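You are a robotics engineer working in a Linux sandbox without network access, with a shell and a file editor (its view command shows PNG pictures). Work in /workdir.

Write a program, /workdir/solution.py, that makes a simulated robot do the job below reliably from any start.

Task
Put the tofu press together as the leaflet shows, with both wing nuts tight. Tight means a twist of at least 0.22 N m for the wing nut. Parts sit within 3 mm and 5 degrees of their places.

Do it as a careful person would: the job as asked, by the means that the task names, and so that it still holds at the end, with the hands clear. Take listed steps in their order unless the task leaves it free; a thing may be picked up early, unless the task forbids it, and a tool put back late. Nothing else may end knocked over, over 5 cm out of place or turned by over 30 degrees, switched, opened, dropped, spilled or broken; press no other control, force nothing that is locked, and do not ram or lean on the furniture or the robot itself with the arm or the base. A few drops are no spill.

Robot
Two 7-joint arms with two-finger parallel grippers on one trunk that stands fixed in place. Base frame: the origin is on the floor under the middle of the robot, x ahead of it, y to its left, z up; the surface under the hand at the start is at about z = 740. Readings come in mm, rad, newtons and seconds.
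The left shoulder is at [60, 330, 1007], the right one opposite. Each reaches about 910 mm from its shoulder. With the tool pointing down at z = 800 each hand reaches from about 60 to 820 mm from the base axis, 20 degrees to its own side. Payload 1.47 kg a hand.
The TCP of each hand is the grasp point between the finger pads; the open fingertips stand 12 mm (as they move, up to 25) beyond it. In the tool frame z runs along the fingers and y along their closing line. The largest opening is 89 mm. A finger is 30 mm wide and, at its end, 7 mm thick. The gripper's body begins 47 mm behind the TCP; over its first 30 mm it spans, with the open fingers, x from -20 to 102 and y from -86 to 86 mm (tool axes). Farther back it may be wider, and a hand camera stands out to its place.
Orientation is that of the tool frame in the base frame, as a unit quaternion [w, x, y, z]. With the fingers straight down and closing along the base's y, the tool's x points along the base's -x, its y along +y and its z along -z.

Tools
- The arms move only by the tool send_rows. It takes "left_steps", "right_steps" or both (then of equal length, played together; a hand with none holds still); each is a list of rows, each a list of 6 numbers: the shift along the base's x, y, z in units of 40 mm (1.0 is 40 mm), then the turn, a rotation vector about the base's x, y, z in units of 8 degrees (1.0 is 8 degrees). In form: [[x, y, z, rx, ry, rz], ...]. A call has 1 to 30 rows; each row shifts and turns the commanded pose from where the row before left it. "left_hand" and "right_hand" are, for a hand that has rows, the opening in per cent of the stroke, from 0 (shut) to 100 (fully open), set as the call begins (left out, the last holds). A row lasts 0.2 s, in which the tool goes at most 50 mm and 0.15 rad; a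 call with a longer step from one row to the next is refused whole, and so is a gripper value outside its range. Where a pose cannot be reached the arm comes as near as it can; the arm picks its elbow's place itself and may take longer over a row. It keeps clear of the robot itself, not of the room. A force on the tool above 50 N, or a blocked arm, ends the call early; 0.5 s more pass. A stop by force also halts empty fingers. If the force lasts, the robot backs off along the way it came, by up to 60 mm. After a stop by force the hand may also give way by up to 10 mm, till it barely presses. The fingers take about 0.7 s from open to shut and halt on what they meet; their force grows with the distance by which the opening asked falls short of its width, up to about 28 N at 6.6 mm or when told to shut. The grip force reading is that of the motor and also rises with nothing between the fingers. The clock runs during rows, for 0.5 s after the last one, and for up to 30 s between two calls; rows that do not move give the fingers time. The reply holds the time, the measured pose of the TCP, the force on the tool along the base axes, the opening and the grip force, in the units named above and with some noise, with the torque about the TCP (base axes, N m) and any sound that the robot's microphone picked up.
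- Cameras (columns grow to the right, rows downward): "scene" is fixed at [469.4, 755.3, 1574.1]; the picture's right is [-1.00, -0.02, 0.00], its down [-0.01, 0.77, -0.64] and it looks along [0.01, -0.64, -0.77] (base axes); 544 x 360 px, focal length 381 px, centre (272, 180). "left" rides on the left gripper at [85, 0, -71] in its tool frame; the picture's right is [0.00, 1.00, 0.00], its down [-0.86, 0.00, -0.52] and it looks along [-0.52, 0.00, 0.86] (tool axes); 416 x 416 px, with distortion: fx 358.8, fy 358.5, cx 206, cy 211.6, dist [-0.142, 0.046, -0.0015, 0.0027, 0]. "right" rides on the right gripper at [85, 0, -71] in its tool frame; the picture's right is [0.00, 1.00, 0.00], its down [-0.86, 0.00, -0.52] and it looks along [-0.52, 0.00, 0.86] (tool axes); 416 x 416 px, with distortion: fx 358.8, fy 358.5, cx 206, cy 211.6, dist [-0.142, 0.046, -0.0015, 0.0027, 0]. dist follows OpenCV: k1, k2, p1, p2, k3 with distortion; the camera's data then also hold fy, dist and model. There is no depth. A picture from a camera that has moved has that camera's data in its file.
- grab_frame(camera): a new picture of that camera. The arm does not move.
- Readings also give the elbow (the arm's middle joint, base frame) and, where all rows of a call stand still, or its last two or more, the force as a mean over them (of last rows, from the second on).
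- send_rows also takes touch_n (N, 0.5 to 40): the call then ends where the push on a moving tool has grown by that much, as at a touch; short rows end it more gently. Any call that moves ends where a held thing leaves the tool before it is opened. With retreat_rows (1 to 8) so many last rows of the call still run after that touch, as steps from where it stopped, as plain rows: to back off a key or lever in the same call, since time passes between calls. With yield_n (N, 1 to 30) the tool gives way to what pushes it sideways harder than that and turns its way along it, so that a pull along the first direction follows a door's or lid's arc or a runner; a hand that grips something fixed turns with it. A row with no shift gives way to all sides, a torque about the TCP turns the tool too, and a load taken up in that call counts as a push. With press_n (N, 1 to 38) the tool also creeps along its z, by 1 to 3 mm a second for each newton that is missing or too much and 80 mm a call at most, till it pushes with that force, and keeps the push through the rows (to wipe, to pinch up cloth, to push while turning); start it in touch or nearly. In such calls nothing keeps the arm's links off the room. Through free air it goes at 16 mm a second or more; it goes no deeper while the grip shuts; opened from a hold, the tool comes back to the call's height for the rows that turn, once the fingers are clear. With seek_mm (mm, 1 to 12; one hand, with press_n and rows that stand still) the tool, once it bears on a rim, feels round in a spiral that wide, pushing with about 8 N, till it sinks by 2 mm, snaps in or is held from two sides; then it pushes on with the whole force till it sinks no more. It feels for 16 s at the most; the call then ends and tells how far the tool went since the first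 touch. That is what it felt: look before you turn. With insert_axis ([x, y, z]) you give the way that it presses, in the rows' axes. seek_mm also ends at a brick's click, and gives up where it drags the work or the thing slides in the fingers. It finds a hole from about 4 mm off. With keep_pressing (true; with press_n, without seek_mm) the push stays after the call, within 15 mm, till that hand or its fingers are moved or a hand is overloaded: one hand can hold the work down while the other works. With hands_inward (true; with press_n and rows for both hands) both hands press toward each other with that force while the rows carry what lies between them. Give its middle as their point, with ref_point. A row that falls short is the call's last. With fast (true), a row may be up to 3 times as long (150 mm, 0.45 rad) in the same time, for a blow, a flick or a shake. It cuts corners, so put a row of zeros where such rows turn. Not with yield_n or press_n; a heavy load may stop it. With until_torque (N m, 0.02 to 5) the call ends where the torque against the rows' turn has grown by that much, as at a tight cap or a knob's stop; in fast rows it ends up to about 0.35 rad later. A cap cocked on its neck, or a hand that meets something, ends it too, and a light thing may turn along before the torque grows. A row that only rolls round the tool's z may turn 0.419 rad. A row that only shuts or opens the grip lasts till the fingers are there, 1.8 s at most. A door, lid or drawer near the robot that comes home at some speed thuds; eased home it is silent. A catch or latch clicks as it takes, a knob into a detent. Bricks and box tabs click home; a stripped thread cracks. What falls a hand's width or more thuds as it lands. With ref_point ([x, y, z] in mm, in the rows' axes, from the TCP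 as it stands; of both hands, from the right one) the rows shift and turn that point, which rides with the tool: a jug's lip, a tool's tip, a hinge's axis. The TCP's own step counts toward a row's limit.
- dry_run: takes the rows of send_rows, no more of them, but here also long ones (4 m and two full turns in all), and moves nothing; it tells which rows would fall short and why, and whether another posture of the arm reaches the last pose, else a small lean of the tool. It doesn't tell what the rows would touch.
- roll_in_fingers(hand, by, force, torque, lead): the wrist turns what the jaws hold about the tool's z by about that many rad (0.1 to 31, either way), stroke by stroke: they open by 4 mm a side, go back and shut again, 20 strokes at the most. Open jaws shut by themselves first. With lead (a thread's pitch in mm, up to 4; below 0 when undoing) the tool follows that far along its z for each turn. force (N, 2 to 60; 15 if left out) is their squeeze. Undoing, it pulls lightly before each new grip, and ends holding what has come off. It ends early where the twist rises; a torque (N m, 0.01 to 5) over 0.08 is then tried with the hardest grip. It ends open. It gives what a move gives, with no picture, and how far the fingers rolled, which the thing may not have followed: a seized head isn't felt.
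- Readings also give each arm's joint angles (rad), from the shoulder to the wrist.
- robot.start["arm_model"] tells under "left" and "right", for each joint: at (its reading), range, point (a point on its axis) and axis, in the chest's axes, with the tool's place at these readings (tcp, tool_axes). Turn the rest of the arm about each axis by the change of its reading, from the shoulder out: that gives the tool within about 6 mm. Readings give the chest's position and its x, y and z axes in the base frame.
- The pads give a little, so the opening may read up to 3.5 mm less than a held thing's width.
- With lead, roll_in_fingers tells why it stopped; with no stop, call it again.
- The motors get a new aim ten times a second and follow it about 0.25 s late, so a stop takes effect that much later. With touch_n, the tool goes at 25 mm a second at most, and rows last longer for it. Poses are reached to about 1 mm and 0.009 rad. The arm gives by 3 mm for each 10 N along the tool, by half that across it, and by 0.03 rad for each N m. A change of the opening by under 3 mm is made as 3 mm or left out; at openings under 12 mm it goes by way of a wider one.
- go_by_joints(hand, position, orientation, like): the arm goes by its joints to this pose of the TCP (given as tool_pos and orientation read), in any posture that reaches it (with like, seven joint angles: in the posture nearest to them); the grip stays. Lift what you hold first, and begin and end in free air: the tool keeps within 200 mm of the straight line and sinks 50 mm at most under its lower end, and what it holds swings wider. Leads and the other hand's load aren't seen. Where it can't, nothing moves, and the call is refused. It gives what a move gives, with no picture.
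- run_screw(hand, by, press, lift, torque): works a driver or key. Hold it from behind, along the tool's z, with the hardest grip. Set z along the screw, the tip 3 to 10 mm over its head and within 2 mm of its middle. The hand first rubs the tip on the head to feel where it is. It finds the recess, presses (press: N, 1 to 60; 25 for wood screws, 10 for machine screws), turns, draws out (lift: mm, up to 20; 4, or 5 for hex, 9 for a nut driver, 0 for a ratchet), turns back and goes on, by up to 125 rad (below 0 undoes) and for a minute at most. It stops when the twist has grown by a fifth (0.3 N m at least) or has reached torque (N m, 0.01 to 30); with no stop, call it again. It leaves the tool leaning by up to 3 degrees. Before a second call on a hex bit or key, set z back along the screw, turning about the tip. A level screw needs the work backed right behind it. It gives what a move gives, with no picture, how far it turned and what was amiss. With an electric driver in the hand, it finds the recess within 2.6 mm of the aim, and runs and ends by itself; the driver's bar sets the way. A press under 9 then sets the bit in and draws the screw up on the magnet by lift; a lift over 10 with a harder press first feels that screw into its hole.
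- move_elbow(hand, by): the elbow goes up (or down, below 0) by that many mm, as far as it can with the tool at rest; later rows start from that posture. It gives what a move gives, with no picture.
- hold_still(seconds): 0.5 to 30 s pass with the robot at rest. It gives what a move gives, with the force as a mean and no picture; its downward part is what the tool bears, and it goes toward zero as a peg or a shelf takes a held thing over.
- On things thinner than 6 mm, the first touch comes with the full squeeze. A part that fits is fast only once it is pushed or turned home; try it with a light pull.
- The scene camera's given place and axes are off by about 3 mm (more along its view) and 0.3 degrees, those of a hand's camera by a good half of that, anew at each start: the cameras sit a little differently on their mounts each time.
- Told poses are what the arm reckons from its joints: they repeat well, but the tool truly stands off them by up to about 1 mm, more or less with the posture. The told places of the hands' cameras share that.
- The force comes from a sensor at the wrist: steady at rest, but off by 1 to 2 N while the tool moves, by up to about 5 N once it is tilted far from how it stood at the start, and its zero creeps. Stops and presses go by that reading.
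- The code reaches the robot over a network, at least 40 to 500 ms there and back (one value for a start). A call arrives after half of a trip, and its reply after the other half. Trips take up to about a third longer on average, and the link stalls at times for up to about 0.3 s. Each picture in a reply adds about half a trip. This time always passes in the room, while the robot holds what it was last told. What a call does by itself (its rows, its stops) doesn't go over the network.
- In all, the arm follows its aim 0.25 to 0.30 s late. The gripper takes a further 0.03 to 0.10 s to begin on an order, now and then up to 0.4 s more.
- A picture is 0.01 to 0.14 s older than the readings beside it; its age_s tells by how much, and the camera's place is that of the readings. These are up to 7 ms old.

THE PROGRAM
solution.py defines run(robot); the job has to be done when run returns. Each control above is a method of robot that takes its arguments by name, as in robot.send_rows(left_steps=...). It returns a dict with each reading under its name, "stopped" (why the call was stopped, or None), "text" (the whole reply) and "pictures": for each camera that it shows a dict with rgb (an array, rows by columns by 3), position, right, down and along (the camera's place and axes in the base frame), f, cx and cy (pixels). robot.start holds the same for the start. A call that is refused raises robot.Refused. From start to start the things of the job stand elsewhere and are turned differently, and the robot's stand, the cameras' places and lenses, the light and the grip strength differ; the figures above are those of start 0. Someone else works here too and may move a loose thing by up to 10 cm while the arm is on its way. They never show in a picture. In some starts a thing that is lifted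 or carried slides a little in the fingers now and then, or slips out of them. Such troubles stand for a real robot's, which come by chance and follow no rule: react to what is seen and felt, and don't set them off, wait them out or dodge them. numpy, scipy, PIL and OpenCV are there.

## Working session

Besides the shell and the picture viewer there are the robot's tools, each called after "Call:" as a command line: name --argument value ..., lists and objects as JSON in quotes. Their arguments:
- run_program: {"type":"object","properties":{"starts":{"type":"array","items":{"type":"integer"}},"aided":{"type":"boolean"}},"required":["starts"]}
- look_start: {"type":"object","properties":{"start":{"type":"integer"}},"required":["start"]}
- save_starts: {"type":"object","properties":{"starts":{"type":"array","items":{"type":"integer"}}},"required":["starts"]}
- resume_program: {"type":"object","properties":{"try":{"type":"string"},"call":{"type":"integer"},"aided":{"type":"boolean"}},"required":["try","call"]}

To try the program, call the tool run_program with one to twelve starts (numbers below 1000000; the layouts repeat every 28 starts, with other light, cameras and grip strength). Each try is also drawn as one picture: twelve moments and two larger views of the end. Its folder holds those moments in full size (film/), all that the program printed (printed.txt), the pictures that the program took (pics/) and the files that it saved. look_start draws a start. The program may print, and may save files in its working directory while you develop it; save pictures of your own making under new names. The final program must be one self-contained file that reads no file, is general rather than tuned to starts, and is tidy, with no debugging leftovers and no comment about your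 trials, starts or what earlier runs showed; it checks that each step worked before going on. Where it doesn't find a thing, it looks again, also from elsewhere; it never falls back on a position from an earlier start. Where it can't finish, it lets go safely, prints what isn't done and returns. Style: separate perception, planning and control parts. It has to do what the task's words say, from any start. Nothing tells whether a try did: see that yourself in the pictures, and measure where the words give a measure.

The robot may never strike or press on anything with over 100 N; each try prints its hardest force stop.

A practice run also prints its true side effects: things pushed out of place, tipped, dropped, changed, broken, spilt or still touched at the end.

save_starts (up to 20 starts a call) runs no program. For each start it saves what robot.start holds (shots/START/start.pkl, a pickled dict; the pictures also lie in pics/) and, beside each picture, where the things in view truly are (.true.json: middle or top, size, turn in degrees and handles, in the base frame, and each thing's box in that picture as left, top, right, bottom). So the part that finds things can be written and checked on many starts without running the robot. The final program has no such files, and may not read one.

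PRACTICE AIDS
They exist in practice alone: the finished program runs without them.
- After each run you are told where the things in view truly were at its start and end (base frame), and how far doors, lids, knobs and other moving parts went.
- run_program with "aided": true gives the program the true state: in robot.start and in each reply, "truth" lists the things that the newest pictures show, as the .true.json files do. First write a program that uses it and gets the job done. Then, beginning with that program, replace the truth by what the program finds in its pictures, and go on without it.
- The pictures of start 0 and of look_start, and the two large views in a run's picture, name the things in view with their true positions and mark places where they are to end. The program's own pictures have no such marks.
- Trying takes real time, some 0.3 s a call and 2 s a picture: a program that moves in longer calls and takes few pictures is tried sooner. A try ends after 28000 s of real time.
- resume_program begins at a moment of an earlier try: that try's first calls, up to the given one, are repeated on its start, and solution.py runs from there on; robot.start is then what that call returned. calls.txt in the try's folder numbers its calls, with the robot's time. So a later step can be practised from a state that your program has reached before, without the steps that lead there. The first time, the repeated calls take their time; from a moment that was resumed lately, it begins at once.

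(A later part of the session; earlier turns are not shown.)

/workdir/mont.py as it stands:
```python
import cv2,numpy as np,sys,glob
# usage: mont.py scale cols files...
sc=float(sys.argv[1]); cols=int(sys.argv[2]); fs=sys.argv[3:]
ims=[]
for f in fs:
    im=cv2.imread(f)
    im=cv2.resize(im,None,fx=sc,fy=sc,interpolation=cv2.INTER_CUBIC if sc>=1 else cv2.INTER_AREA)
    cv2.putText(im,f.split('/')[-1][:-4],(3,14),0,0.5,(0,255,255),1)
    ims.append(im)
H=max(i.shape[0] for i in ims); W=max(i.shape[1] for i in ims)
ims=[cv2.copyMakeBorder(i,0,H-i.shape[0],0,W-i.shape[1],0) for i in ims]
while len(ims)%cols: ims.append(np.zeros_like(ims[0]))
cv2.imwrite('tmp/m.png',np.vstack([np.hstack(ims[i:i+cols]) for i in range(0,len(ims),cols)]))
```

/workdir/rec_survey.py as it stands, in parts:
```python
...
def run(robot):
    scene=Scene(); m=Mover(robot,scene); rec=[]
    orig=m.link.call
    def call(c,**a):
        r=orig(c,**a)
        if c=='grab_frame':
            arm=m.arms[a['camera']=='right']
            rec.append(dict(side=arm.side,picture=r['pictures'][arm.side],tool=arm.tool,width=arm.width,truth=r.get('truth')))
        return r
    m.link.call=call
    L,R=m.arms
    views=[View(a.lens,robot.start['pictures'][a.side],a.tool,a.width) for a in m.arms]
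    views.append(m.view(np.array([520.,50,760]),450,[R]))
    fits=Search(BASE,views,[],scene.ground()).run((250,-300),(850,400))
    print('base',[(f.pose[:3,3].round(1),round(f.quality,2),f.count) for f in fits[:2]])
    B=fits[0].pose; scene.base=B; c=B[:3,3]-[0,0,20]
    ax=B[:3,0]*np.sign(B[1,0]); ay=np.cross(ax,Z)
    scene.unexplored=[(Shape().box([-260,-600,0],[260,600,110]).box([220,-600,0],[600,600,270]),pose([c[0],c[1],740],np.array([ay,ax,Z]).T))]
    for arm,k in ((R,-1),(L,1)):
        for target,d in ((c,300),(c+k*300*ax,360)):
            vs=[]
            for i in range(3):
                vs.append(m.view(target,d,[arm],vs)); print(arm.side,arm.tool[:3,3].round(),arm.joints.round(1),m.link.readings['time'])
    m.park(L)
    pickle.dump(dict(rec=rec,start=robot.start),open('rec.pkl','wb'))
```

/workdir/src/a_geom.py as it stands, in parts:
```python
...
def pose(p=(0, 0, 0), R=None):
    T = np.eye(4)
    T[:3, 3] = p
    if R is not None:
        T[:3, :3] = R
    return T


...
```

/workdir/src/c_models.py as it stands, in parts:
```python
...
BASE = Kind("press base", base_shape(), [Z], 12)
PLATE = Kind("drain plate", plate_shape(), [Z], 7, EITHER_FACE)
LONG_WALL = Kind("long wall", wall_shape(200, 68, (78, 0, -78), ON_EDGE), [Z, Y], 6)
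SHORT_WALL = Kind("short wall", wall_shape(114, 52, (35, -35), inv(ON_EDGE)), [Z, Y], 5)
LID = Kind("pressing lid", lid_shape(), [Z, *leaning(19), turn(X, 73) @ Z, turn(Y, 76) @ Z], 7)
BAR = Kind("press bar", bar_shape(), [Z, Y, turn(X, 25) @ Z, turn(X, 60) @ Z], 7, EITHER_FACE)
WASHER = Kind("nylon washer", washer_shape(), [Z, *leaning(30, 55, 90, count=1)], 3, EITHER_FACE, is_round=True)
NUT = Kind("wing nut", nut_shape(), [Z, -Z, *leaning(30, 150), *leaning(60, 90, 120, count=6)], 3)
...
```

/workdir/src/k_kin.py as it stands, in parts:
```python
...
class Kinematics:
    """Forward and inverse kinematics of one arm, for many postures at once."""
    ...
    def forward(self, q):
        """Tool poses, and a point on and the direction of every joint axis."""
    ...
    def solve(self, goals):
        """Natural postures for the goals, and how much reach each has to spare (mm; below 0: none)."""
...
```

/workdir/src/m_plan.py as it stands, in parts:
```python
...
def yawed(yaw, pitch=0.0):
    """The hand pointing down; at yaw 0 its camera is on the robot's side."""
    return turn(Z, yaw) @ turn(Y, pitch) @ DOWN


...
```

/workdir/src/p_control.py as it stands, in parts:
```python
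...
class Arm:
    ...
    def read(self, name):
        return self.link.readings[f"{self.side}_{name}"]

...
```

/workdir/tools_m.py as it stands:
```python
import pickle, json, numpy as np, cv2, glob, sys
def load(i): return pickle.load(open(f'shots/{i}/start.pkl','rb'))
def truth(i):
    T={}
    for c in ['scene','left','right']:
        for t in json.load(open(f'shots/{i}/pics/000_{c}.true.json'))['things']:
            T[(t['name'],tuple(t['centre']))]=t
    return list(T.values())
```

Call:
run_program --starts '[0,2]' --aided true

```text
start 0: the program ran to its end; ended at 63 s after 29 calls; force stops 0; side effects: none; picture: runs/008_start0/film.png
truly, at the start (base frame, mm): drain plate middle [505.0, 395.0, 765.0], turned -90.0 degrees; long wall middle [595.0, 395.0, 788.0], turned -90.0 degrees; long wall middle [675.0, 395.0, 788.0], turned -90.0 degrees; short wall middle [525.0, -145.0, 780.0], turned -90.0 degrees; short wall middle [600.0, -145.0, 780.0], turned -90.0 degrees; short wall middle [675.0, -145.0, 780.0], turned -90.0 degrees; pressing lid middle [368.0, -202.0, 785.0], turned 95.0 degrees; pressing lid middle [512.0, -343.0, 786.0], turned 153.0 degrees; press bar middle [675.0, 100.0, 763.0], turned -90.0 degrees; nylon washer middle [635.0, 375.0, 758.0], turned 38.0 degrees; nylon washer middle [409.0, 1.0, 758.0], turned 132.0 degrees; wing nut middle [417.0, 83.0, 762.0], turned -99.0 degrees; wing nut middle [455.0, -200.0, 765.0], turned -90.0 degrees; press base middle [550.0, 100.0, 823.0], turned -90.0 degrees; tofu press board middle [550.0, 100.0, 753.0], turned -90.0 degrees
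truly, at the end (base frame, mm): drain plate middle [505.0, 395.0, 765.0], turned -90.0 degrees; long wall middle [595.0, 395.0, 788.0], turned -90.0 degrees; long wall middle [675.0, 395.0, 788.0], turned -90.0 degrees; short wall middle [525.0, -145.0, 780.0], turned -90.0 degrees; short wall middle [600.0, -145.0, 780.0], turned -90.0 degrees; short wall middle [675.0, -145.0, 780.0], turned -90.0 degrees; pressing lid middle [368.0, -202.0, 785.0], turned 95.0 degrees; pressing lid middle [512.0, -343.0, 786.0], turned 153.0 degrees; press bar middle [675.0, 100.0, 763.0], turned -90.0 degrees; nylon washer middle [635.0, 375.0, 758.0], turned 38.0 degrees; nylon washer middle [409.0, 1.0, 758.0], turned 132.0 degrees; wing nut middle [417.0, 83.0, 762.0], turned -99.0 degrees; wing nut middle [455.0, -200.0, 765.0], turned -90.0 degrees
base [(array([551.8,  99.8, 776.7]), np.float64(0.93), 937), (array([551.8,  99.8, 776.8]), np.float64(0.93), 937)]
right [451. 135. 923.] [ 1.4  0.5 -0.6  1.6  0.1  1.  -1.9] 13.0
right [555. 108. 956.] [ 1.3  0.6 -0.7  1.5  0.6  0.9 -0.7] 16.7
right [584.  49. 946.] [ 1.2  0.9 -1.1  1.1  0.7  1.5  1.3] 21.1
right [ 567. -220. 1013.] [ 1.6  0.6 -1.6  1.8  0.4  1.2  1. ] 23.9
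right [ 439. -104.  968.] [ 2.7  0.3 -2.1  2.2  0.   1.  -1.9] 30.1
right [578. -54. 966.] [ 3.1 -0.8 -2.1  1.3 -0.7  1.6 -0.5] 32.8
left [533. 206. 924.] [-0.4  0.1  0.6  2.1  0.2  0.9  1.8] 41.1
left [562. 100. 955.] [-0.2  0.1  0.7  2.  -0.4  0.7  0.7] 44.8
left [469.  30. 925.] [-0.3  0.3  1.1  2.  -0.6  1.1 -1.4] 49.5
left [474. 271. 969.] [-0.7 -0.4  0.9  2.3  0.1  1.  -2. ] 52.3
left [ 573.  392. 1015.] [-1.  -0.1  0.8  2.1  0.3  0.9 -0.7] 56.0
left [575. 546. 969.] [-0.9  0.5  0.6  1.5 -0.1  1.4  1. ] 59.7

start 2: the program ran to its end; ended at 82 s after 30 calls; force stops 0; side effects: none; picture: runs/008_start2/film.png
truly, at the start (base frame, mm): drain plate middle [605.0, 295.0, 765.0], turned -90.0 degrees; long wall middle [695.0, 295.0, 788.0], turned -90.0 degrees; long wall middle [775.0, 295.0, 788.0], turned -90.0 degrees; short wall middle [625.0, -245.0, 780.0], turned -90.0 degrees; short wall middle [700.0, -245.0, 780.0], turned -90.0 degrees; short wall middle [775.0, -245.0, 780.0], turned -90.0 degrees; pressing lid middle [494.0, -231.0, 791.0], turned -115.0 degrees; pressing lid middle [758.0, -394.0, 791.0], turned -105.0 degrees; press bar middle [775.0, 0.0, 763.0], turned -90.0 degrees; nylon washer middle [530.0, 246.0, 758.0], turned 78.0 degrees; nylon washer middle [455.0, 145.0, 744.0], turned 20.0 degrees; wing nut middle [474.0, 7.0, 750.0], turned -154.0 degrees; wing nut middle [555.0, -300.0, 765.0], turned -90.0 degrees; press base middle [650.0, 0.0, 823.0], turned -90.0 degrees; tofu press board middle [650.0, 0.0, 753.0], turned -90.0 degrees
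truly, at the end (base frame, mm): drain plate middle [605.0, 295.0, 765.0], turned -90.0 degrees; long wall middle [695.0, 295.0, 788.0], turned -90.0 degrees; long wall middle [775.0, 295.0, 788.0], turned -90.0 degrees; short wall middle [625.0, -245.0, 780.0], turned -90.0 degrees; short wall middle [700.0, -245.0, 780.0], turned -90.0 degrees; short wall middle [775.0, -245.0, 780.0], turned -90.0 degrees; pressing lid middle [494.0, -231.0, 791.0], turned -115.0 degrees; pressing lid middle [758.0, -394.0, 791.0], turned -105.0 degrees; press bar middle [775.0, 0.0, 763.0], turned -90.0 degrees; nylon washer middle [530.0, 246.0, 758.0], turned 78.0 degrees; nylon washer middle [455.0, 145.0, 744.0], turned 20.0 degrees; wing nut middle [474.0, 7.0, 750.0], turned -154.0 degrees; wing nut middle [555.0, -300.0, 765.0], turned -90.0 degrees
base [(array([651.2,   2.6, 778. ]), np.float64(0.75), 1020), (array([651.2,   2.6, 778. ]), np.float64(0.75), 1020)]
right [570.  72. 927.] [ 1.1  0.7 -0.6  1.3  0.2  1.2 -1.8] 15.3
right [658.   8. 956.] [ 1.1  0.7 -0.8  1.4  0.7  1.  -0.6] 19.8
right [ 670. -102.  926.] [ 0.9  0.9 -1.   1.2  0.9  1.4  1.3] 24.9
right [ 662. -318. 1013.] [ 1.   0.7 -1.3  1.5  0.5  1.2  0.8] 28.5
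right [ 580. -168.  968.] [ 1.1  0.3 -0.8  1.8  0.   1.1 -1.8] 34.9
right [ 577. -425.  967.] [ 0.9  0.5 -1.4  1.8  0.7  1.3  1.4] 44.1
left [668. 108. 925.] [ 0.   0.7  0.4  1.3 -0.   1.2  1.7] 53.5
left [659.  -0. 956.] [ 0.1  0.6  0.6  1.4 -0.5  0.9  0.4] 58.0
left [571. -67. 926.] [ 0.2  0.8  0.8  1.2 -0.8  1.4 -1.4] 63.2
left [577. 175. 972.] [-0.5  0.3  1.   1.8 -0.5  1.2 -1.4] 67.0
left [ 671.  296. 1016.] [-0.6  0.3  0.7  1.7 -0.1  0.9 -0.2] 71.7
left [576. 430. 971.] [-0.6  0.2  0.4  1.9  0.2  1.1  1.8] 77.2
```

View /workdir/runs/008_start0/film.png

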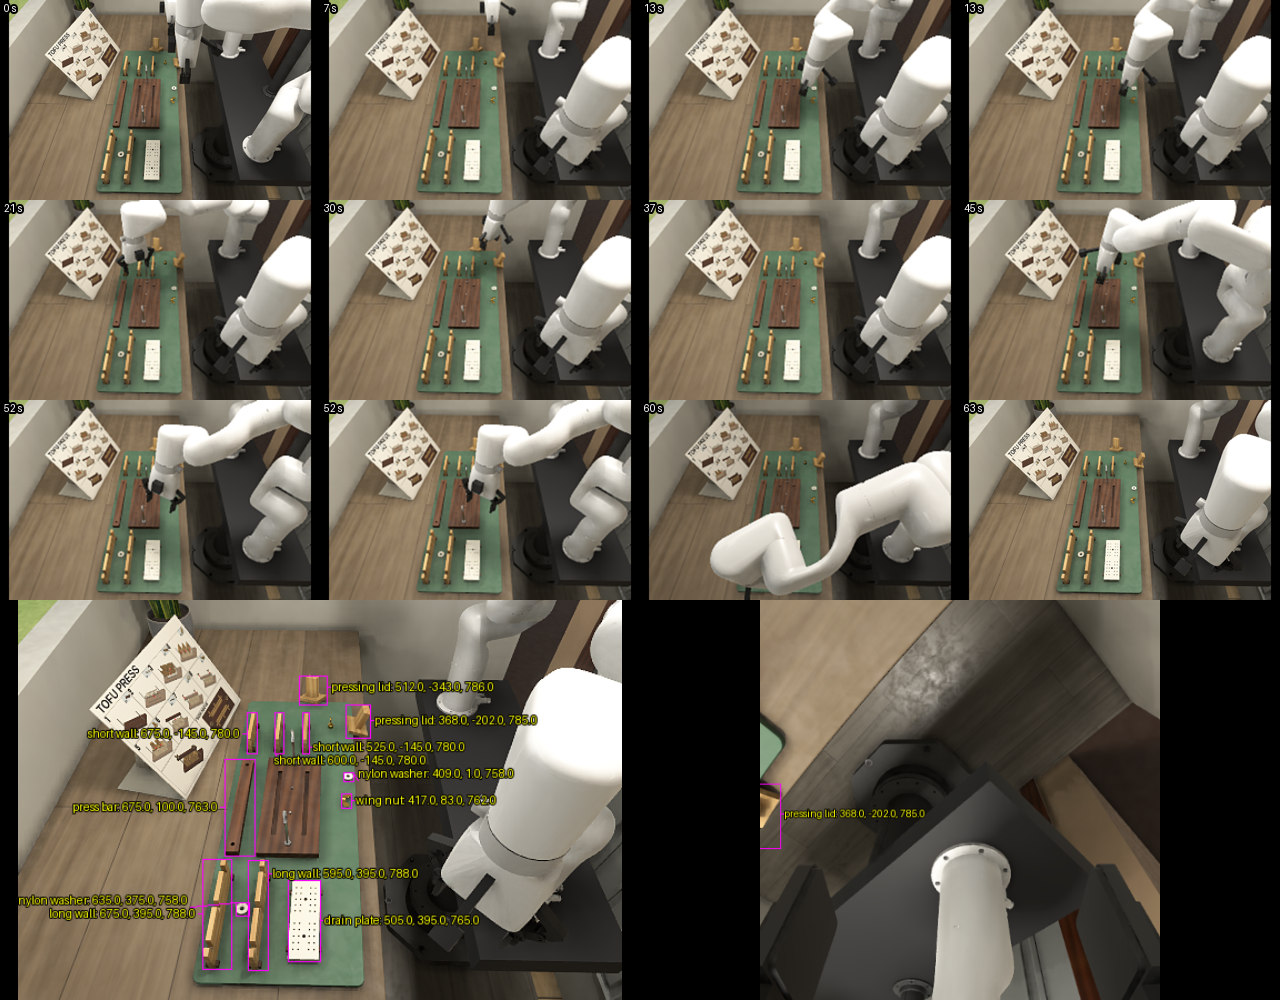

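```bash
cd /workdir && ls runs/008_start0/pics | head -30 | tr '\n' ' '; python mont.py 0.55 5 $(ls runs/008_start0/pics/*.png | grep -v 000_)
```

```text
000_left.json 000_left.png 000_right.json 000_right.png 000_scene.json 000_scene.png 004_right.json 004_right.png 007_right.json 007_right.png 009_right.json 009_right.png 012_right.json 012_right.png 014_right.json 014_right.png 017_right.json 017_right.png 019_right.json 019_right.png 023_left.json 023_left.png 026_left.json 026_left.png 028_left.json 028_left.png 031_left.json 031_left.png 033_left.json 033_left.png 
```

View /workdir/tmp/m.png

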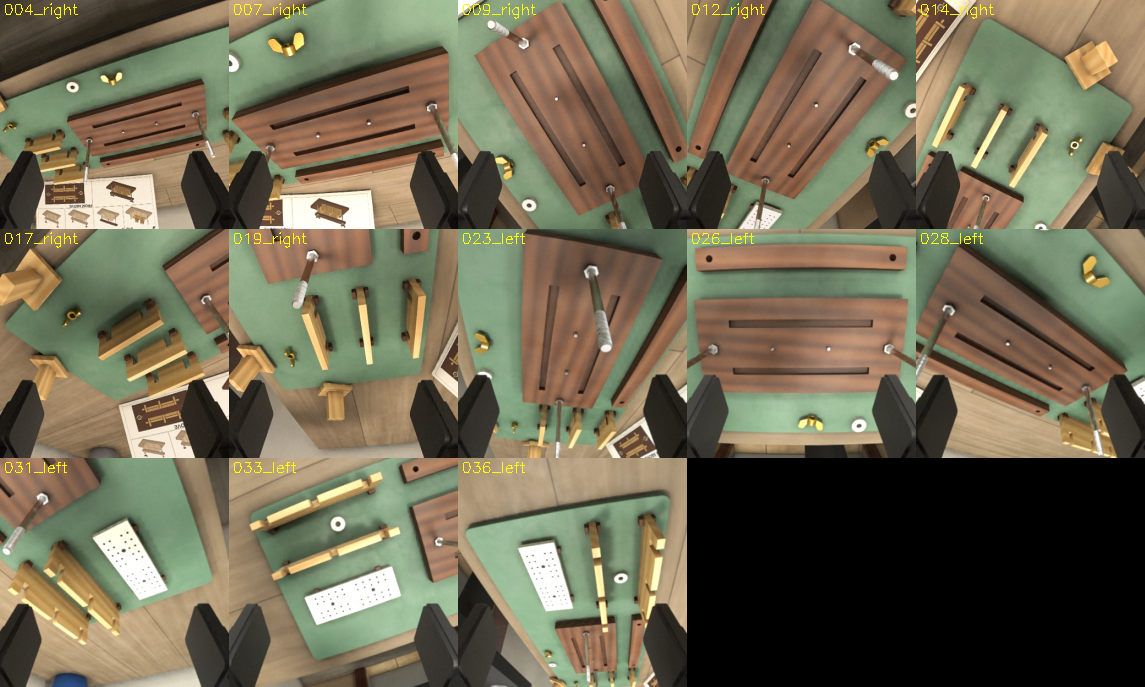

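```bash
cd /workdir && sed -i 's/((c,300),(c+k\*300\*ax,360))/((c,335),(c+k*300*ax,400))/; s/; print(arm.side,arm.tool.*$//; s/^    print(.base.*$//; s/^    m.park(L)$//' rec_survey.py && cat src/[a-p]_*.py rec_survey.py > solution.py && python -c "import solution"
```

```text
(no output)
```

Call:
run_program --starts '[32,35,38,44,48,49,52,55]' --aided true

```text
start 32: the program ran to its end; ended at 69 s after 29 calls; force stops 0; side effects: none; picture: runs/009_start32/film.png
truly, at the start (base frame, mm): drain plate middle [555.0, 295.0, 765.0], turned -90.0 degrees; long wall middle [645.0, 295.0, 788.0], turned -90.0 degrees; long wall middle [725.0, 295.0, 788.0], turned -90.0 degrees; short wall middle [575.0, -245.0, 780.0], turned -90.0 degrees; short wall middle [650.0, -245.0, 780.0], turned -90.0 degrees; short wall middle [725.0, -245.0, 780.0], turned -90.0 degrees; pressing lid middle [537.0, -399.0, 791.0], turned 123.0 degrees; pressing lid middle [747.0, -381.0, 791.0], turned -109.0 degrees; press bar middle [725.0, 0.0, 763.0], turned -90.0 degrees; nylon washer middle [497.0, -105.0, 758.0], turned -23.0 degrees; nylon washer middle [431.0, 271.0, 752.0], turned -88.0 degrees; wing nut middle [486.0, -235.0, 762.0], turned -56.0 degrees; wing nut middle [505.0, -300.0, 765.0], turned -90.0 degrees; press base middle [600.0, 0.0, 823.0], turned -90.0 degrees; tofu press board middle [600.0, 0.0, 753.0], turned -90.0 degrees
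truly, at the end (base frame, mm): drain plate middle [555.0, 295.0, 765.0], turned -90.0 degrees; long wall middle [645.0, 295.0, 788.0], turned -90.0 degrees; long wall middle [725.0, 295.0, 788.0], turned -90.0 degrees; short wall middle [575.0, -245.0, 780.0], turned -90.0 degrees; short wall middle [650.0, -245.0, 780.0], turned -90.0 degrees; short wall middle [725.0, -245.0, 780.0], turned -90.0 degrees; pressing lid middle [537.0, -399.0, 791.0], turned 123.0 degrees; pressing lid middle [747.0, -381.0, 791.0], turned -109.0 degrees; press bar middle [725.0, 0.0, 763.0], turned -90.0 degrees; nylon washer middle [497.0, -105.0, 758.0], turned -23.0 degrees; nylon washer middle [431.0, 271.0, 752.0], turned -88.0 degrees; wing nut middle [486.0, -235.0, 762.0], turned -56.0 degrees; wing nut middle [505.0, -300.0, 765.0], turned -90.0 degrees

start 35: the program ran to its end; ended at 58 s after 28 calls; force stops 0; side effects: none; picture: runs/009_start35/film.png
truly, at the start (base frame, mm): drain plate middle [455.0, 245.0, 765.0], turned -90.0 degrees; long wall middle [545.0, 245.0, 788.0], turned -90.0 degrees; long wall middle [625.0, 245.0, 788.0], turned -90.0 degrees; short wall middle [475.0, -295.0, 780.0], turned -90.0 degrees; short wall middle [550.0, -295.0, 780.0], turned -90.0 degrees; short wall middle [625.0, -295.0, 780.0], turned -90.0 degrees; pressing lid middle [421.0, -273.0, 791.0], turned -96.0 degrees; pressing lid middle [390.0, -454.0, 791.0], turned 151.0 degrees; press bar middle [625.0, -50.0, 763.0], turned -90.0 degrees; nylon washer middle [328.0, -248.0, 752.0], turned 99.0 degrees; nylon washer middle [667.0, -262.0, 752.0], turned -34.0 degrees; wing nut middle [322.0, -44.0, 747.0], turned -118.0 degrees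; wing nut middle [405.0, -350.0, 765.0], turned -90.0 degrees; press base middle [500.0, -50.0, 823.0], turned -90.0 degrees; tofu press board middle [500.0, -50.0, 753.0], turned -90.0 degrees; tofu press leaflet middle [858.0, -316.0, 873.0], turned -96.0 degrees
truly, at the end (base frame, mm): drain plate middle [455.0, 245.0, 765.0], turned -90.0 degrees; long wall middle [545.0, 245.0, 788.0], turned -90.0 degrees; long wall middle [625.0, 245.0, 788.0], turned -90.0 degrees; short wall middle [475.0, -295.0, 780.0], turned -90.0 degrees; short wall middle [550.0, -295.0, 780.0], turned -90.0 degrees; short wall middle [625.0, -295.0, 780.0], turned -90.0 degrees; pressing lid middle [421.0, -273.0, 791.0], turned -96.0 degrees; pressing lid middle [390.0, -454.0, 791.0], turned 151.0 degrees; press bar middle [625.0, -50.0, 763.0], turned -90.0 degrees; nylon washer middle [328.0, -248.0, 752.0], turned 99.0 degrees; nylon washer middle [667.0, -262.0, 752.0], turned -34.0 degrees; wing nut middle [322.0, -44.0, 747.0], turned -118.0 degrees; wing nut middle [405.0, -350.0, 765.0], turned -90.0 degrees

start 38: the program ran to its end; ended at 67 s after 30 calls; force stops 0; side effects: none; picture: runs/009_start38/film.png
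truly, at the start (base frame, mm): drain plate middle [555.0, 395.0, 765.0], turned -90.0 degrees; long wall middle [645.0, 395.0, 788.0], turned -90.0 degrees; long wall middle [725.0, 395.0, 788.0], turned -90.0 degrees; short wall middle [575.0, -145.0, 780.0], turned -90.0 degrees; short wall middle [650.0, -145.0, 780.0], turned -90.0 degrees; short wall middle [725.0, -145.0, 780.0], turned -90.0 degrees; pressing lid middle [548.0, -285.0, 791.0], turned 107.0 degrees; pressing lid middle [694.0, -345.0, 785.0], turned 6.0 degrees; press bar middle [725.0, 100.0, 763.0], turned -90.0 degrees; nylon washer middle [485.0, 432.0, 758.0], turned 107.0 degrees; nylon washer middle [531.0, -102.0, 758.0], turned 133.0 degrees; wing nut middle [428.0, -112.0, 750.0], turned -63.0 degrees; wing nut middle [505.0, -200.0, 765.0], turned -90.0 degrees; press base middle [600.0, 100.0, 823.0], turned -90.0 degrees; tofu press board middle [600.0, 100.0, 753.0], turned -90.0 degrees
truly, at the end (base frame, mm): drain plate middle [555.0, 395.0, 765.0], turned -90.0 degrees; long wall middle [645.0, 395.0, 788.0], turned -90.0 degrees; long wall middle [725.0, 395.0, 788.0], turned -90.0 degrees; short wall middle [575.0, -145.0, 780.0], turned -90.0 degrees; short wall middle [650.0, -145.0, 780.0], turned -90.0 degrees; short wall middle [725.0, -145.0, 780.0], turned -90.0 degrees; pressing lid middle [548.0, -285.0, 791.0], turned 107.0 degrees; pressing lid middle [694.0, -345.0, 785.0], turned 6.0 degrees; press bar middle [725.0, 100.0, 763.0], turned -90.0 degrees; nylon washer middle [485.0, 432.0, 758.0], turned 107.0 degrees; nylon washer middle [531.0, -102.0, 758.0], turned 133.0 degrees; wing nut middle [428.0, -112.0, 750.0], turned -63.0 degrees; wing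 nut middle [505.0, -200.0, 765.0], turned -90.0 degrees; press base middle [600.0, 100.0, 823.0], turned -90.0 degrees; tofu press board middle [600.0, 100.0, 753.0], turned -90.0 degrees

start 44: the program ran to its end; ended at 72 s after 29 calls; force stops 0; side effects: none; picture: runs/009_start44/film.png
truly, at the start (base frame, mm): drain plate middle [505.0, 395.0, 765.0], turned -90.0 degrees; long wall middle [595.0, 395.0, 788.0], turned -90.0 degrees; long wall middle [675.0, 395.0, 788.0], turned -90.0 degrees; short wall middle [525.0, -145.0, 780.0], turned -90.0 degrees; short wall middle [600.0, -145.0, 780.0], turned -90.0 degrees; short wall middle [676.0, -137.0, 780.0], turned -90.0 degrees; pressing lid middle [366.0, -43.0, 785.0], turned -88.0 degrees; pressing lid middle [462.0, -273.0, 791.0], turned -98.0 degrees; press bar middle [774.0, -100.0, 749.0], turned -110.0 degrees; nylon washer middle [723.0, 103.0, 744.0], turned -27.0 degrees; nylon washer middle [413.0, 336.0, 758.0], turned -29.0 degrees; wing nut middle [382.0, -191.0, 750.0], turned 108.0 degrees; wing nut middle [455.0, -200.0, 765.0], turned -90.0 degrees; press base middle [550.0, 100.0, 823.0], turned -90.0 degrees; tofu press board middle [550.0, 100.0, 753.0], turned -90.0 degrees
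truly, at the end (base frame, mm): drain plate middle [505.0, 395.0, 765.0], turned -90.0 degrees; long wall middle [595.0, 395.0, 788.0], turned -90.0 degrees; long wall middle [675.0, 395.0, 788.0], turned -90.0 degrees; short wall middle [525.0, -145.0, 780.0], turned -90.0 degrees; short wall middle [600.0, -145.0, 780.0], turned -90.0 degrees; short wall middle [676.0, -137.0, 780.0], turned -90.0 degrees; pressing lid middle [366.0, -43.0, 785.0], turned -88.0 degrees; press bar middle [774.0, -100.0, 749.0], turned -110.0 degrees; nylon washer middle [723.0, 103.0, 744.0], turned -27.0 degrees; nylon washer middle [413.0, 336.0, 758.0], turned -29.0 degrees; wing nut middle [382.0, -191.0, 750.0], turned 108.0 degrees

start 48: the program crashed; ended at 73 s after 29 calls; force stops 0; side effects: pressed on back door frame with the arm or base; picture: runs/009_start48/film.png
truly, at the start (base frame, mm): drain plate middle [605.0, 295.0, 765.0], turned -90.0 degrees; long wall middle [695.0, 295.0, 788.0], turned -90.0 degrees; long wall middle [775.0, 295.0, 788.0], turned -90.0 degrees; short wall middle [625.0, -245.0, 780.0], turned -90.0 degrees; short wall middle [700.0, -245.0, 780.0], turned -90.0 degrees; short wall middle [775.0, -245.0, 780.0], turned -90.0 degrees; pressing lid middle [522.0, -389.0, 791.0], turned -85.0 degrees; pressing lid middle [773.0, -405.0, 791.0], turned -45.0 degrees; press bar middle [775.0, 0.0, 763.0], turned -90.0 degrees; nylon washer middle [476.0, 95.0, 744.0], turned -171.0 degrees; nylon washer middle [662.0, -215.0, 758.0], turned -114.0 degrees; wing nut middle [621.0, -347.0, 762.0], turned 117.0 degrees; wing nut middle [555.0, -300.0, 765.0], turned -90.0 degrees; press base middle [650.0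, 0.0, 823.0], turned -90.0 degrees
truly, at the end (base frame, mm): drain plate middle [605.0, 295.0, 765.0], turned -90.0 degrees; long wall middle [695.0, 295.0, 788.0], turned -90.0 degrees; long wall middle [775.0, 295.0, 788.0], turned -90.0 degrees; short wall middle [625.0, -245.0, 780.0], turned -90.0 degrees; short wall middle [700.0, -245.0, 780.0], turned -90.0 degrees; short wall middle [775.0, -245.0, 780.0], turned -90.0 degrees; pressing lid middle [522.0, -389.0, 791.0], turned -85.0 degrees; pressing lid middle [773.0, -405.0, 791.0], turned -45.0 degrees; press bar middle [775.0, 0.0, 763.0], turned -90.0 degrees; nylon washer middle [476.0, 95.0, 744.0], turned -171.0 degrees; nylon washer middle [662.0, -215.0, 758.0], turned -114.0 degrees; wing nut middle [621.0, -347.0, 762.0], turned 117.0 degrees; wing nut middle [555.0, -300.0, 765.0], turned -90.0 degrees
er viewpoint: the right hand fell short by 30 mm and 1 degrees: stopped in row 2 (right hand): the arm was blocked (upper arm on something outside); the commanded pose is now the measured one
Trying another viewpoint: the right hand fell short by 29 mm and 1 degrees: stopped in row 2 (right hand): the arm was blocked (upper arm on something outside); the commanded pose is now the measured one
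Trying another viewpoint: the right hand fell short by 29 mm and 1 degrees: stopped in row 2 (right hand): the arm was blocked (upper arm on something outside); the commanded pose is now the measured one
Trying another viewpoint: the right hand fell short by 29 mm and 1 degrees: stopped in row 2 (right hand): the arm was blocked (upper arm on something outside); the commanded pose is now the measured one
Trying another viewpoint: the right hand fell short by 29 mm and 1 degrees: stopped in row 2 (right hand): the arm was blocked (upper arm on something outside); the commanded pose is now the measured one
Trying another viewpoint: the right hand fell short by 28 mm and 1 degrees: stopped in row 2 (right hand): the arm was blocked (upper arm on something outside); the commanded pose is now the measured one
Trying another viewpoint: the right hand fell short by 28 mm and 1 degrees: stopped in row 2 (right hand): the arm was blocked (upper arm on something outside); the commanded pose is now the measured one
Traceback (most recent call last):
  File "solution.py", line 1134, in run
    vs.append(m.view(target,d,[arm],vs))
              ~~~~~~^^^^^^^^^^^^^^^^^^^
  File "solution.py", line 1108, in view
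    return self.view(nearer, distance + 35, arms, earlier, probes, beside)
           ~~~~~~~~~^^^^^^^^^^^^^^^^^^^^^^^^^^^^^^^^^^^^^^^^^^^^^^^^^^^^^^
  File "solution.py", line 1108, in view
    return self.view(nearer, distance + 35, arms, earlier, probes, beside)
           ~~~~~~~~~^^^^^^^^^^^^^^^^^^^^^^^^^^^^^^^^^^^^^^^^^^^^^^^^^^^^^^
  File "solution.py", line 1108, in view
    return self.view(nearer, distance + 35, arms, earlier, probes, beside)
           ~~~~~~~~~^^^^^^^^^^^^^^^^^^^^^^^^^^^^^^^^^^^^^^^^^^^^^^^^^^^^^^
  File "solution.py", line 1106, in view
    raise Trouble("no viewpoint can be reached")
<run_path>.Trouble: no viewpoint can be reached

start 49: the program ran to its end; ended at 69 s after 30 calls; force stops 0; side effects: none; picture: runs/009_start49/film.png
truly, at the start (base frame, mm): drain plate middle [405.0, 295.0, 765.0], turned -90.0 degrees; long wall middle [495.0, 295.0, 788.0], turned -90.0 degrees; long wall middle [575.0, 295.0, 788.0], turned -90.0 degrees; short wall middle [425.0, -245.0, 780.0], turned -90.0 degrees; short wall middle [500.0, -245.0, 780.0], turned -90.0 degrees; short wall middle [575.0, -245.0, 780.0], turned -90.0 degrees; pressing lid middle [503.0, -443.0, 786.0], turned -124.0 degrees; pressing lid middle [367.0, -386.0, 791.0], turned -178.0 degrees; press bar middle [575.0, 0.0, 763.0], turned -90.0 degrees; nylon washer middle [297.0, 24.0, 758.0], turned -108.0 degrees; nylon washer middle [282.0, -65.0, 752.0], turned 29.0 degrees; wing nut middle [623.0, -333.0, 748.0], turned 64.0 degrees; wing nut middle [355.0, -300.0, 765.0], turned -90.0 degrees; press base middle [450.0, 0.0, 823.0], turned -90.0 degrees; tofu press board middle [450.0, 0.0, 753.0], turned -90.0 degrees
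truly, at the end (base frame, mm): drain plate middle [405.0, 295.0, 765.0], turned -90.0 degrees; long wall middle [495.0, 295.0, 788.0], turned -90.0 degrees; long wall middle [575.0, 295.0, 788.0], turned -90.0 degrees; short wall middle [425.0, -245.0, 780.0], turned -90.0 degrees; short wall middle [500.0, -245.0, 780.0], turned -90.0 degrees; short wall middle [575.0, -245.0, 780.0], turned -90.0 degrees; pressing lid middle [503.0, -443.0, 786.0], turned -124.0 degrees; pressing lid middle [367.0, -386.0, 791.0], turned -178.0 degrees; press bar middle [575.0, 0.0, 763.0], turned -90.0 degrees; nylon washer middle [297.0, 24.0, 758.0], turned -108.0 degrees; nylon washer middle [282.0, -65.0, 752.0], turned 29.0 degrees; wing nut middle [623.0, -333.0, 748.0], turned 64.0 degrees; wing nut middle [355.0, -300.0, 765.0], turned -90.0 degrees

start 52: the program ran to its end; ended at 69 s after 28 calls; force stops 0; side effects: none; picture: runs/009_start52/film.png
truly, at the start (base frame, mm): drain plate middle [355.0, 395.0, 765.0], turned -90.0 degrees; long wall middle [445.0, 395.0, 788.0], turned -90.0 degrees; long wall middle [525.0, 395.0, 788.0], turned -90.0 degrees; short wall middle [375.0, -145.0, 780.0], turned -90.0 degrees; short wall middle [450.0, -145.0, 780.0], turned -90.0 degrees; short wall middle [525.0, -145.0, 780.0], turned -90.0 degrees; pressing lid middle [390.0, -345.0, 786.0], turned -155.0 degrees; pressing lid middle [505.0, -306.0, 791.0], turned 31.0 degrees; press bar middle [525.0, 100.0, 763.0], turned -90.0 degrees; nylon washer middle [593.0, 131.0, 744.0], turned -100.0 degrees; nylon washer middle [232.0, -102.0, 751.0], turned -31.0 degrees; wing nut middle [316.0, -314.0, 762.0], turned 103.0 degrees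; wing nut middle [305.0, -200.0, 765.0], turned -90.0 degrees; press base middle [400.0, 100.0, 823.0], turned -90.0 degrees; tofu press board middle [400.0, 100.0, 753.0], turned -90.0 degrees; tofu press leaflet middle [759.0, -171.0, 873.0], turned -103.0 degrees
truly, at the end (base frame, mm): drain plate middle [355.0, 395.0, 765.0], turned -90.0 degrees; long wall middle [445.0, 395.0, 788.0], turned -90.0 degrees; long wall middle [525.0, 395.0, 788.0], turned -90.0 degrees; short wall middle [375.0, -145.0, 780.0], turned -90.0 degrees; short wall middle [450.0, -145.0, 780.0], turned -90.0 degrees; short wall middle [525.0, -145.0, 780.0], turned -90.0 degrees; pressing lid middle [390.0, -345.0, 786.0], turned -155.0 degrees; pressing lid middle [505.0, -306.0, 791.0], turned 31.0 degrees; press bar middle [525.0, 100.0, 763.0], turned -90.0 degrees; nylon washer middle [593.0, 131.0, 744.0], turned -100.0 degrees; nylon washer middle [232.0, -102.0, 751.0], turned -31.0 degrees; wing nut middle [316.0, -314.0, 762.0], turned 103.0 degrees; wing nut middle [305.0, -200.0, 765.0], turned -90.0 degrees

start 55: the program ran to its end; ended at 60 s after 29 calls; force stops 0; side effects: none; picture: runs/009_start55/film.png
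truly, at the start (base frame, mm): drain plate middle [455.0, 345.0, 765.0], turned -90.0 degrees; long wall middle [545.0, 345.0, 788.0], turned -90.0 degrees; long wall middle [625.0, 345.0, 788.0], turned -90.0 degrees; short wall middle [475.0, -195.0, 780.0], turned -90.0 degrees; short wall middle [550.0, -195.0, 780.0], turned -90.0 degrees; short wall middle [625.0, -195.0, 780.0], turned -90.0 degrees; pressing lid middle [500.0, -320.0, 791.0], turned -90.0 degrees; pressing lid middle [600.0, -397.0, 785.0], turned -99.0 degrees; press bar middle [692.0, 77.0, 755.0], turned 89.0 degrees; nylon washer middle [607.0, -43.0, 758.0], turned 83.0 degrees; nylon washer middle [394.0, 209.0, 758.0], turned -123.0 degrees; wing nut middle [425.0, -323.0, 762.0], turned -28.0 degrees; wing nut middle [405.0, -250.0, 765.0], turned -90.0 degrees; press base middle [500.0, 50.0, 823.0], turned -90.0 degrees; tofu press board middle [500.0, 50.0, 753.0], turned -90.0 degrees
truly, at the end (base frame, mm): drain plate middle [455.0, 345.0, 765.0], turned -90.0 degrees; long wall middle [545.0, 345.0, 788.0], turned -90.0 degrees; long wall middle [625.0, 345.0, 788.0], turned -90.0 degrees; short wall middle [475.0, -195.0, 780.0], turned -90.0 degrees; short wall middle [550.0, -195.0, 780.0], turned -90.0 degrees; short wall middle [625.0, -195.0, 780.0], turned -90.0 degrees; pressing lid middle [500.0, -320.0, 791.0], turned -90.0 degrees; pressing lid middle [600.0, -397.0, 785.0], turned -99.0 degrees; press bar middle [692.0, 77.0, 755.0], turned 89.0 degrees; nylon washer middle [607.0, -43.0, 758.0], turned 83.0 degrees; nylon washer middle [394.0, 209.0, 758.0], turned -123.0 degrees; wing nut middle [425.0, -323.0, 762.0], turned -28.0 degrees; wing nut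 middle [405.0, -250.0, 765.0], turned -90.0 degrees
```

```bash
cd /workdir; head -c 900 runs/009_start48/printed.txt; cat runs/009_start48/calls.txt | tr '\n' ';' | cut -c1-900; for f in runs/009_start48/pics/0*right.json; do python -c "
import json,sys; d=json.load(open('$f')); print([round(v) for v in d['position']], [round(v,2) for v in d['along']])"; done; ls runs/009_start48/film; python mont.py 0.6 3 $(ls runs/009_start48/film/*.png | sed -n '3,8p')
```

```text
Trying another viewpoint: the left hand fell short by 113 mm and 60 degrees: stopped in row 23 (left hand): the arm was blocked (forearm on something outside); the commanded pose is now the measured one
Trying another viewpoint: the right hand fell short by 37 mm and 6 degrees: stopped in row 11 (right hand): the arm was blocked; the commanded pose is now the measured one
Trying another viewpoint: the right hand fell short by 35 mm and 3 degrees: stopped in row 3 (right hand): the arm was blocked (upper arm on something outside); the commanded pose is now the measured one
Trying another viewpoint: the right hand fell short by 31 mm and 2 degrees: stopped in row 3 (right hand): the arm was blocked (upper arm on something outside); the commanded pose is now the measured one
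Trying another viewpoint: the right hand fell short by 30 mm and 1 degrees: stopped in row 2 (right hand): the arm wa1 6.1 s send_rows;2 8.8 s send_rows;3 12.7 s send_rows;4 13.0 s grab_frame;5 17.0 s send_rows;6 17.3 s grab_frame;7 21.2 s send_rows;8 21.5 s grab_frame;9 26.0 s send_rows;10 26.4 s grab_frame;11 29.3 s send_rows;12 29.6 s grab_frame;13 35.5 s send_rows;14 35.8 s grab_frame;15 42.8 s send_rows;16 44.1 s send_rows;17 44.5 s grab_frame;18 48.8 s send_rows;19 51.2 s send_rows;20 54.5 s send_rows;21 56.6 s send_rows;22 58.6 s send_rows;23 60.7 s send_rows;24 62.8 s send_rows;25 64.8 s send_rows;26 66.8 s send_rows;27 68.9 s send_rows;28 70.9 s send_rows;29 72.9 s send_rows;
[335, -307, 1115] [0.51, 0.0, -0.86]
[231, 156, 1088] [0.64, -0.24, -0.73]
[473, 145, 1001] [0.52, -0.44, -0.73]
[707, 46, 1082] [-0.18, -0.14, -0.97]
[687, -227, 1001] [-0.12, 0.68, -0.73]
[691, -381, 1146] [-0.11, 0.2, -0.97]
[511, -65, 1049] [0.34, -0.59, -0.73]
[509, -539, 1049] [0.34, 0.59, -0.73]
00_0s.png
01_6s.png
02_13s.png
03_21s.png
04_26s.png
05_35s.png
06_49s.png
07_55s.png
08_61s.png
09_67s.png
10_73s.png
11_73s.png
```

View /workdir/tmp/m.png

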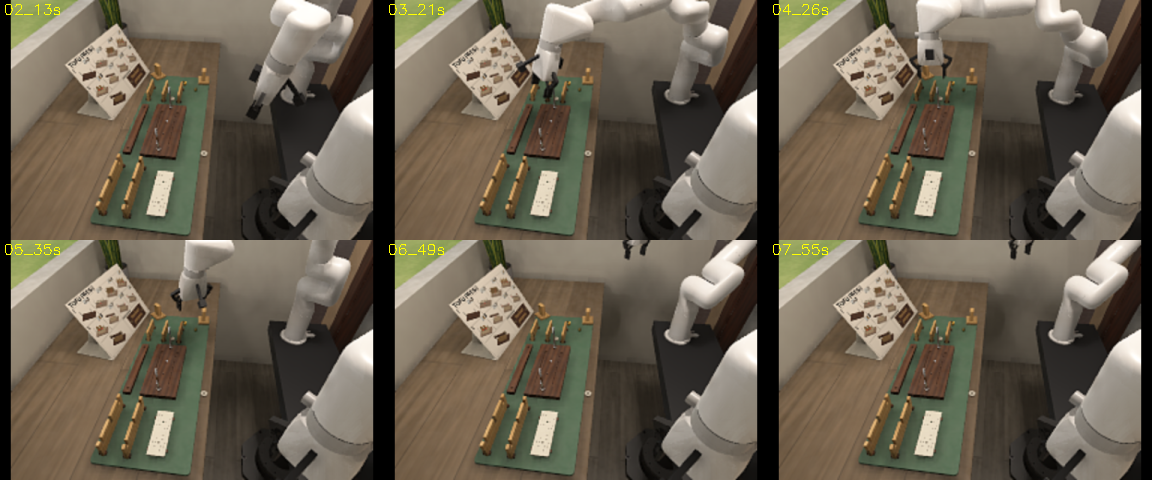

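```bash
cd /workdir && cat > dev.py <<'E'
import glob,pickle,time,sys,json,os
for f in sorted(glob.glob('/workdir/src/[a-r]_*.py')): exec(compile(open(f).read(),f,'exec'))
from tools_m import load,truth
np.set_printoptions(precision=1,suppress=True,linewidth=170)
KN={k.name:k for k in (BASE,PLATE,LONG_WALL,SHORT_WALL,LID,BAR,WASHER,NUT)}
E
python - <<'E'
from dev import *
s=load(20); K=Kinematics(s,'left')
print([ (i,np.round(load(i)['left_elbow'])[0],np.round(load(i)['right_elbow'])[0]) for i in (2,20,4,5,10)])
for p,y in (([280,520,1080],225),([350,480,1060],90),([400,520,1020],225),([420,500,1000],225),([450,500,1000],225),([400,234,1098],0),([333,249,840],180),([305,200,780],180),([316,314,780],180)):
    q,sp=K.solve([pose(p,yawed(y))]); print(p,q[0],K.forward(q)[1][0,3])
# back-project table ends
for i,px in ((0,[(200,30),(330,32)]),(24,[(170,42),(280,38)]),(2,[(190,50),(290,45)])):
    c=load(i)['pictures']['scene']; b=[t for t in truth(i) if t['name']=='press base'][0]['centre']
    for u,v in px:
        d=c['along']+(u-c['cx'])/c['f']*c['right']+(v-c['cy'])/c['f']*c['down']; P=c['position']+d*(740-c['position'][2])/d[2]; print(i,P,P-b)
E
```

```text
[(2, np.float64(54.0), np.float64(82.0)), (20, np.float64(51.0), np.float64(45.0)), (4, np.float64(46.0), np.float64(23.0)), (5, np.float64(52.0), np.float64(43.0)), (10, np.float64(71.0), np.float64(45.0))]
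[280, 520, 1080] [-0.7 -0.6  0.   2.3 -0.   1.5  0.1] [ -40.4  243.5 1273.7]
[350, 480, 1060] [-0.5 -0.5 -0.   2.3 -0.   1.4 -2. ] [ -29.   284.1 1287.4]
[400, 520, 1020] [-0.5 -0.3 -0.   2.2 -0.   1.2  0.3] [  28.6  312.6 1302.6]
[420, 500, 1000] [-0.4 -0.3 -0.   2.2 -0.   1.2  0.3] [  37.9  319.6 1303.8]
[450, 500, 1000] [-0.4 -0.2 -0.   2.1 -0.   1.2  0.4] [  62.8  331.3 1304.8]
[400, 234, 1098] [ 0.3 -0.4 -0.   2.1 -0.   1.5 -2.9] [  -7.8  349.3 1296.4]
[333, 249, 840] [ 0.3 -0.4  0.   2.9 -0.   0.7  0.3] [ -10.6  351.1 1295.6]
[305, 200, 780] [ 0.5 -0.2  0.   2.9  0.   0.4  0.5] [  48.   336.4 1304.5]
[316, 314, 780] [ 0.1 -0.3  0.   3.   0.   0.4  0.1] [  23.   332.4 1302.5]
0 [ 797.  -756.7  740. ] [ 247.  -856.7  -83. ]
0 [ 248.4 -748.8  740. ] [-301.6 -848.8  -83. ]
24 [ 687.4 -955.7  740. ] [  287.4 -1055.7   -83. ]
24 [ 174.3 -948.9  740. ] [ -225.7 -1048.9   -83. ]
2 [774.4 927.6 740. ] [124.4 927.6 -83. ]
2 [1141.4  809.5  740. ] [491.4 809.5 -83. ]
```

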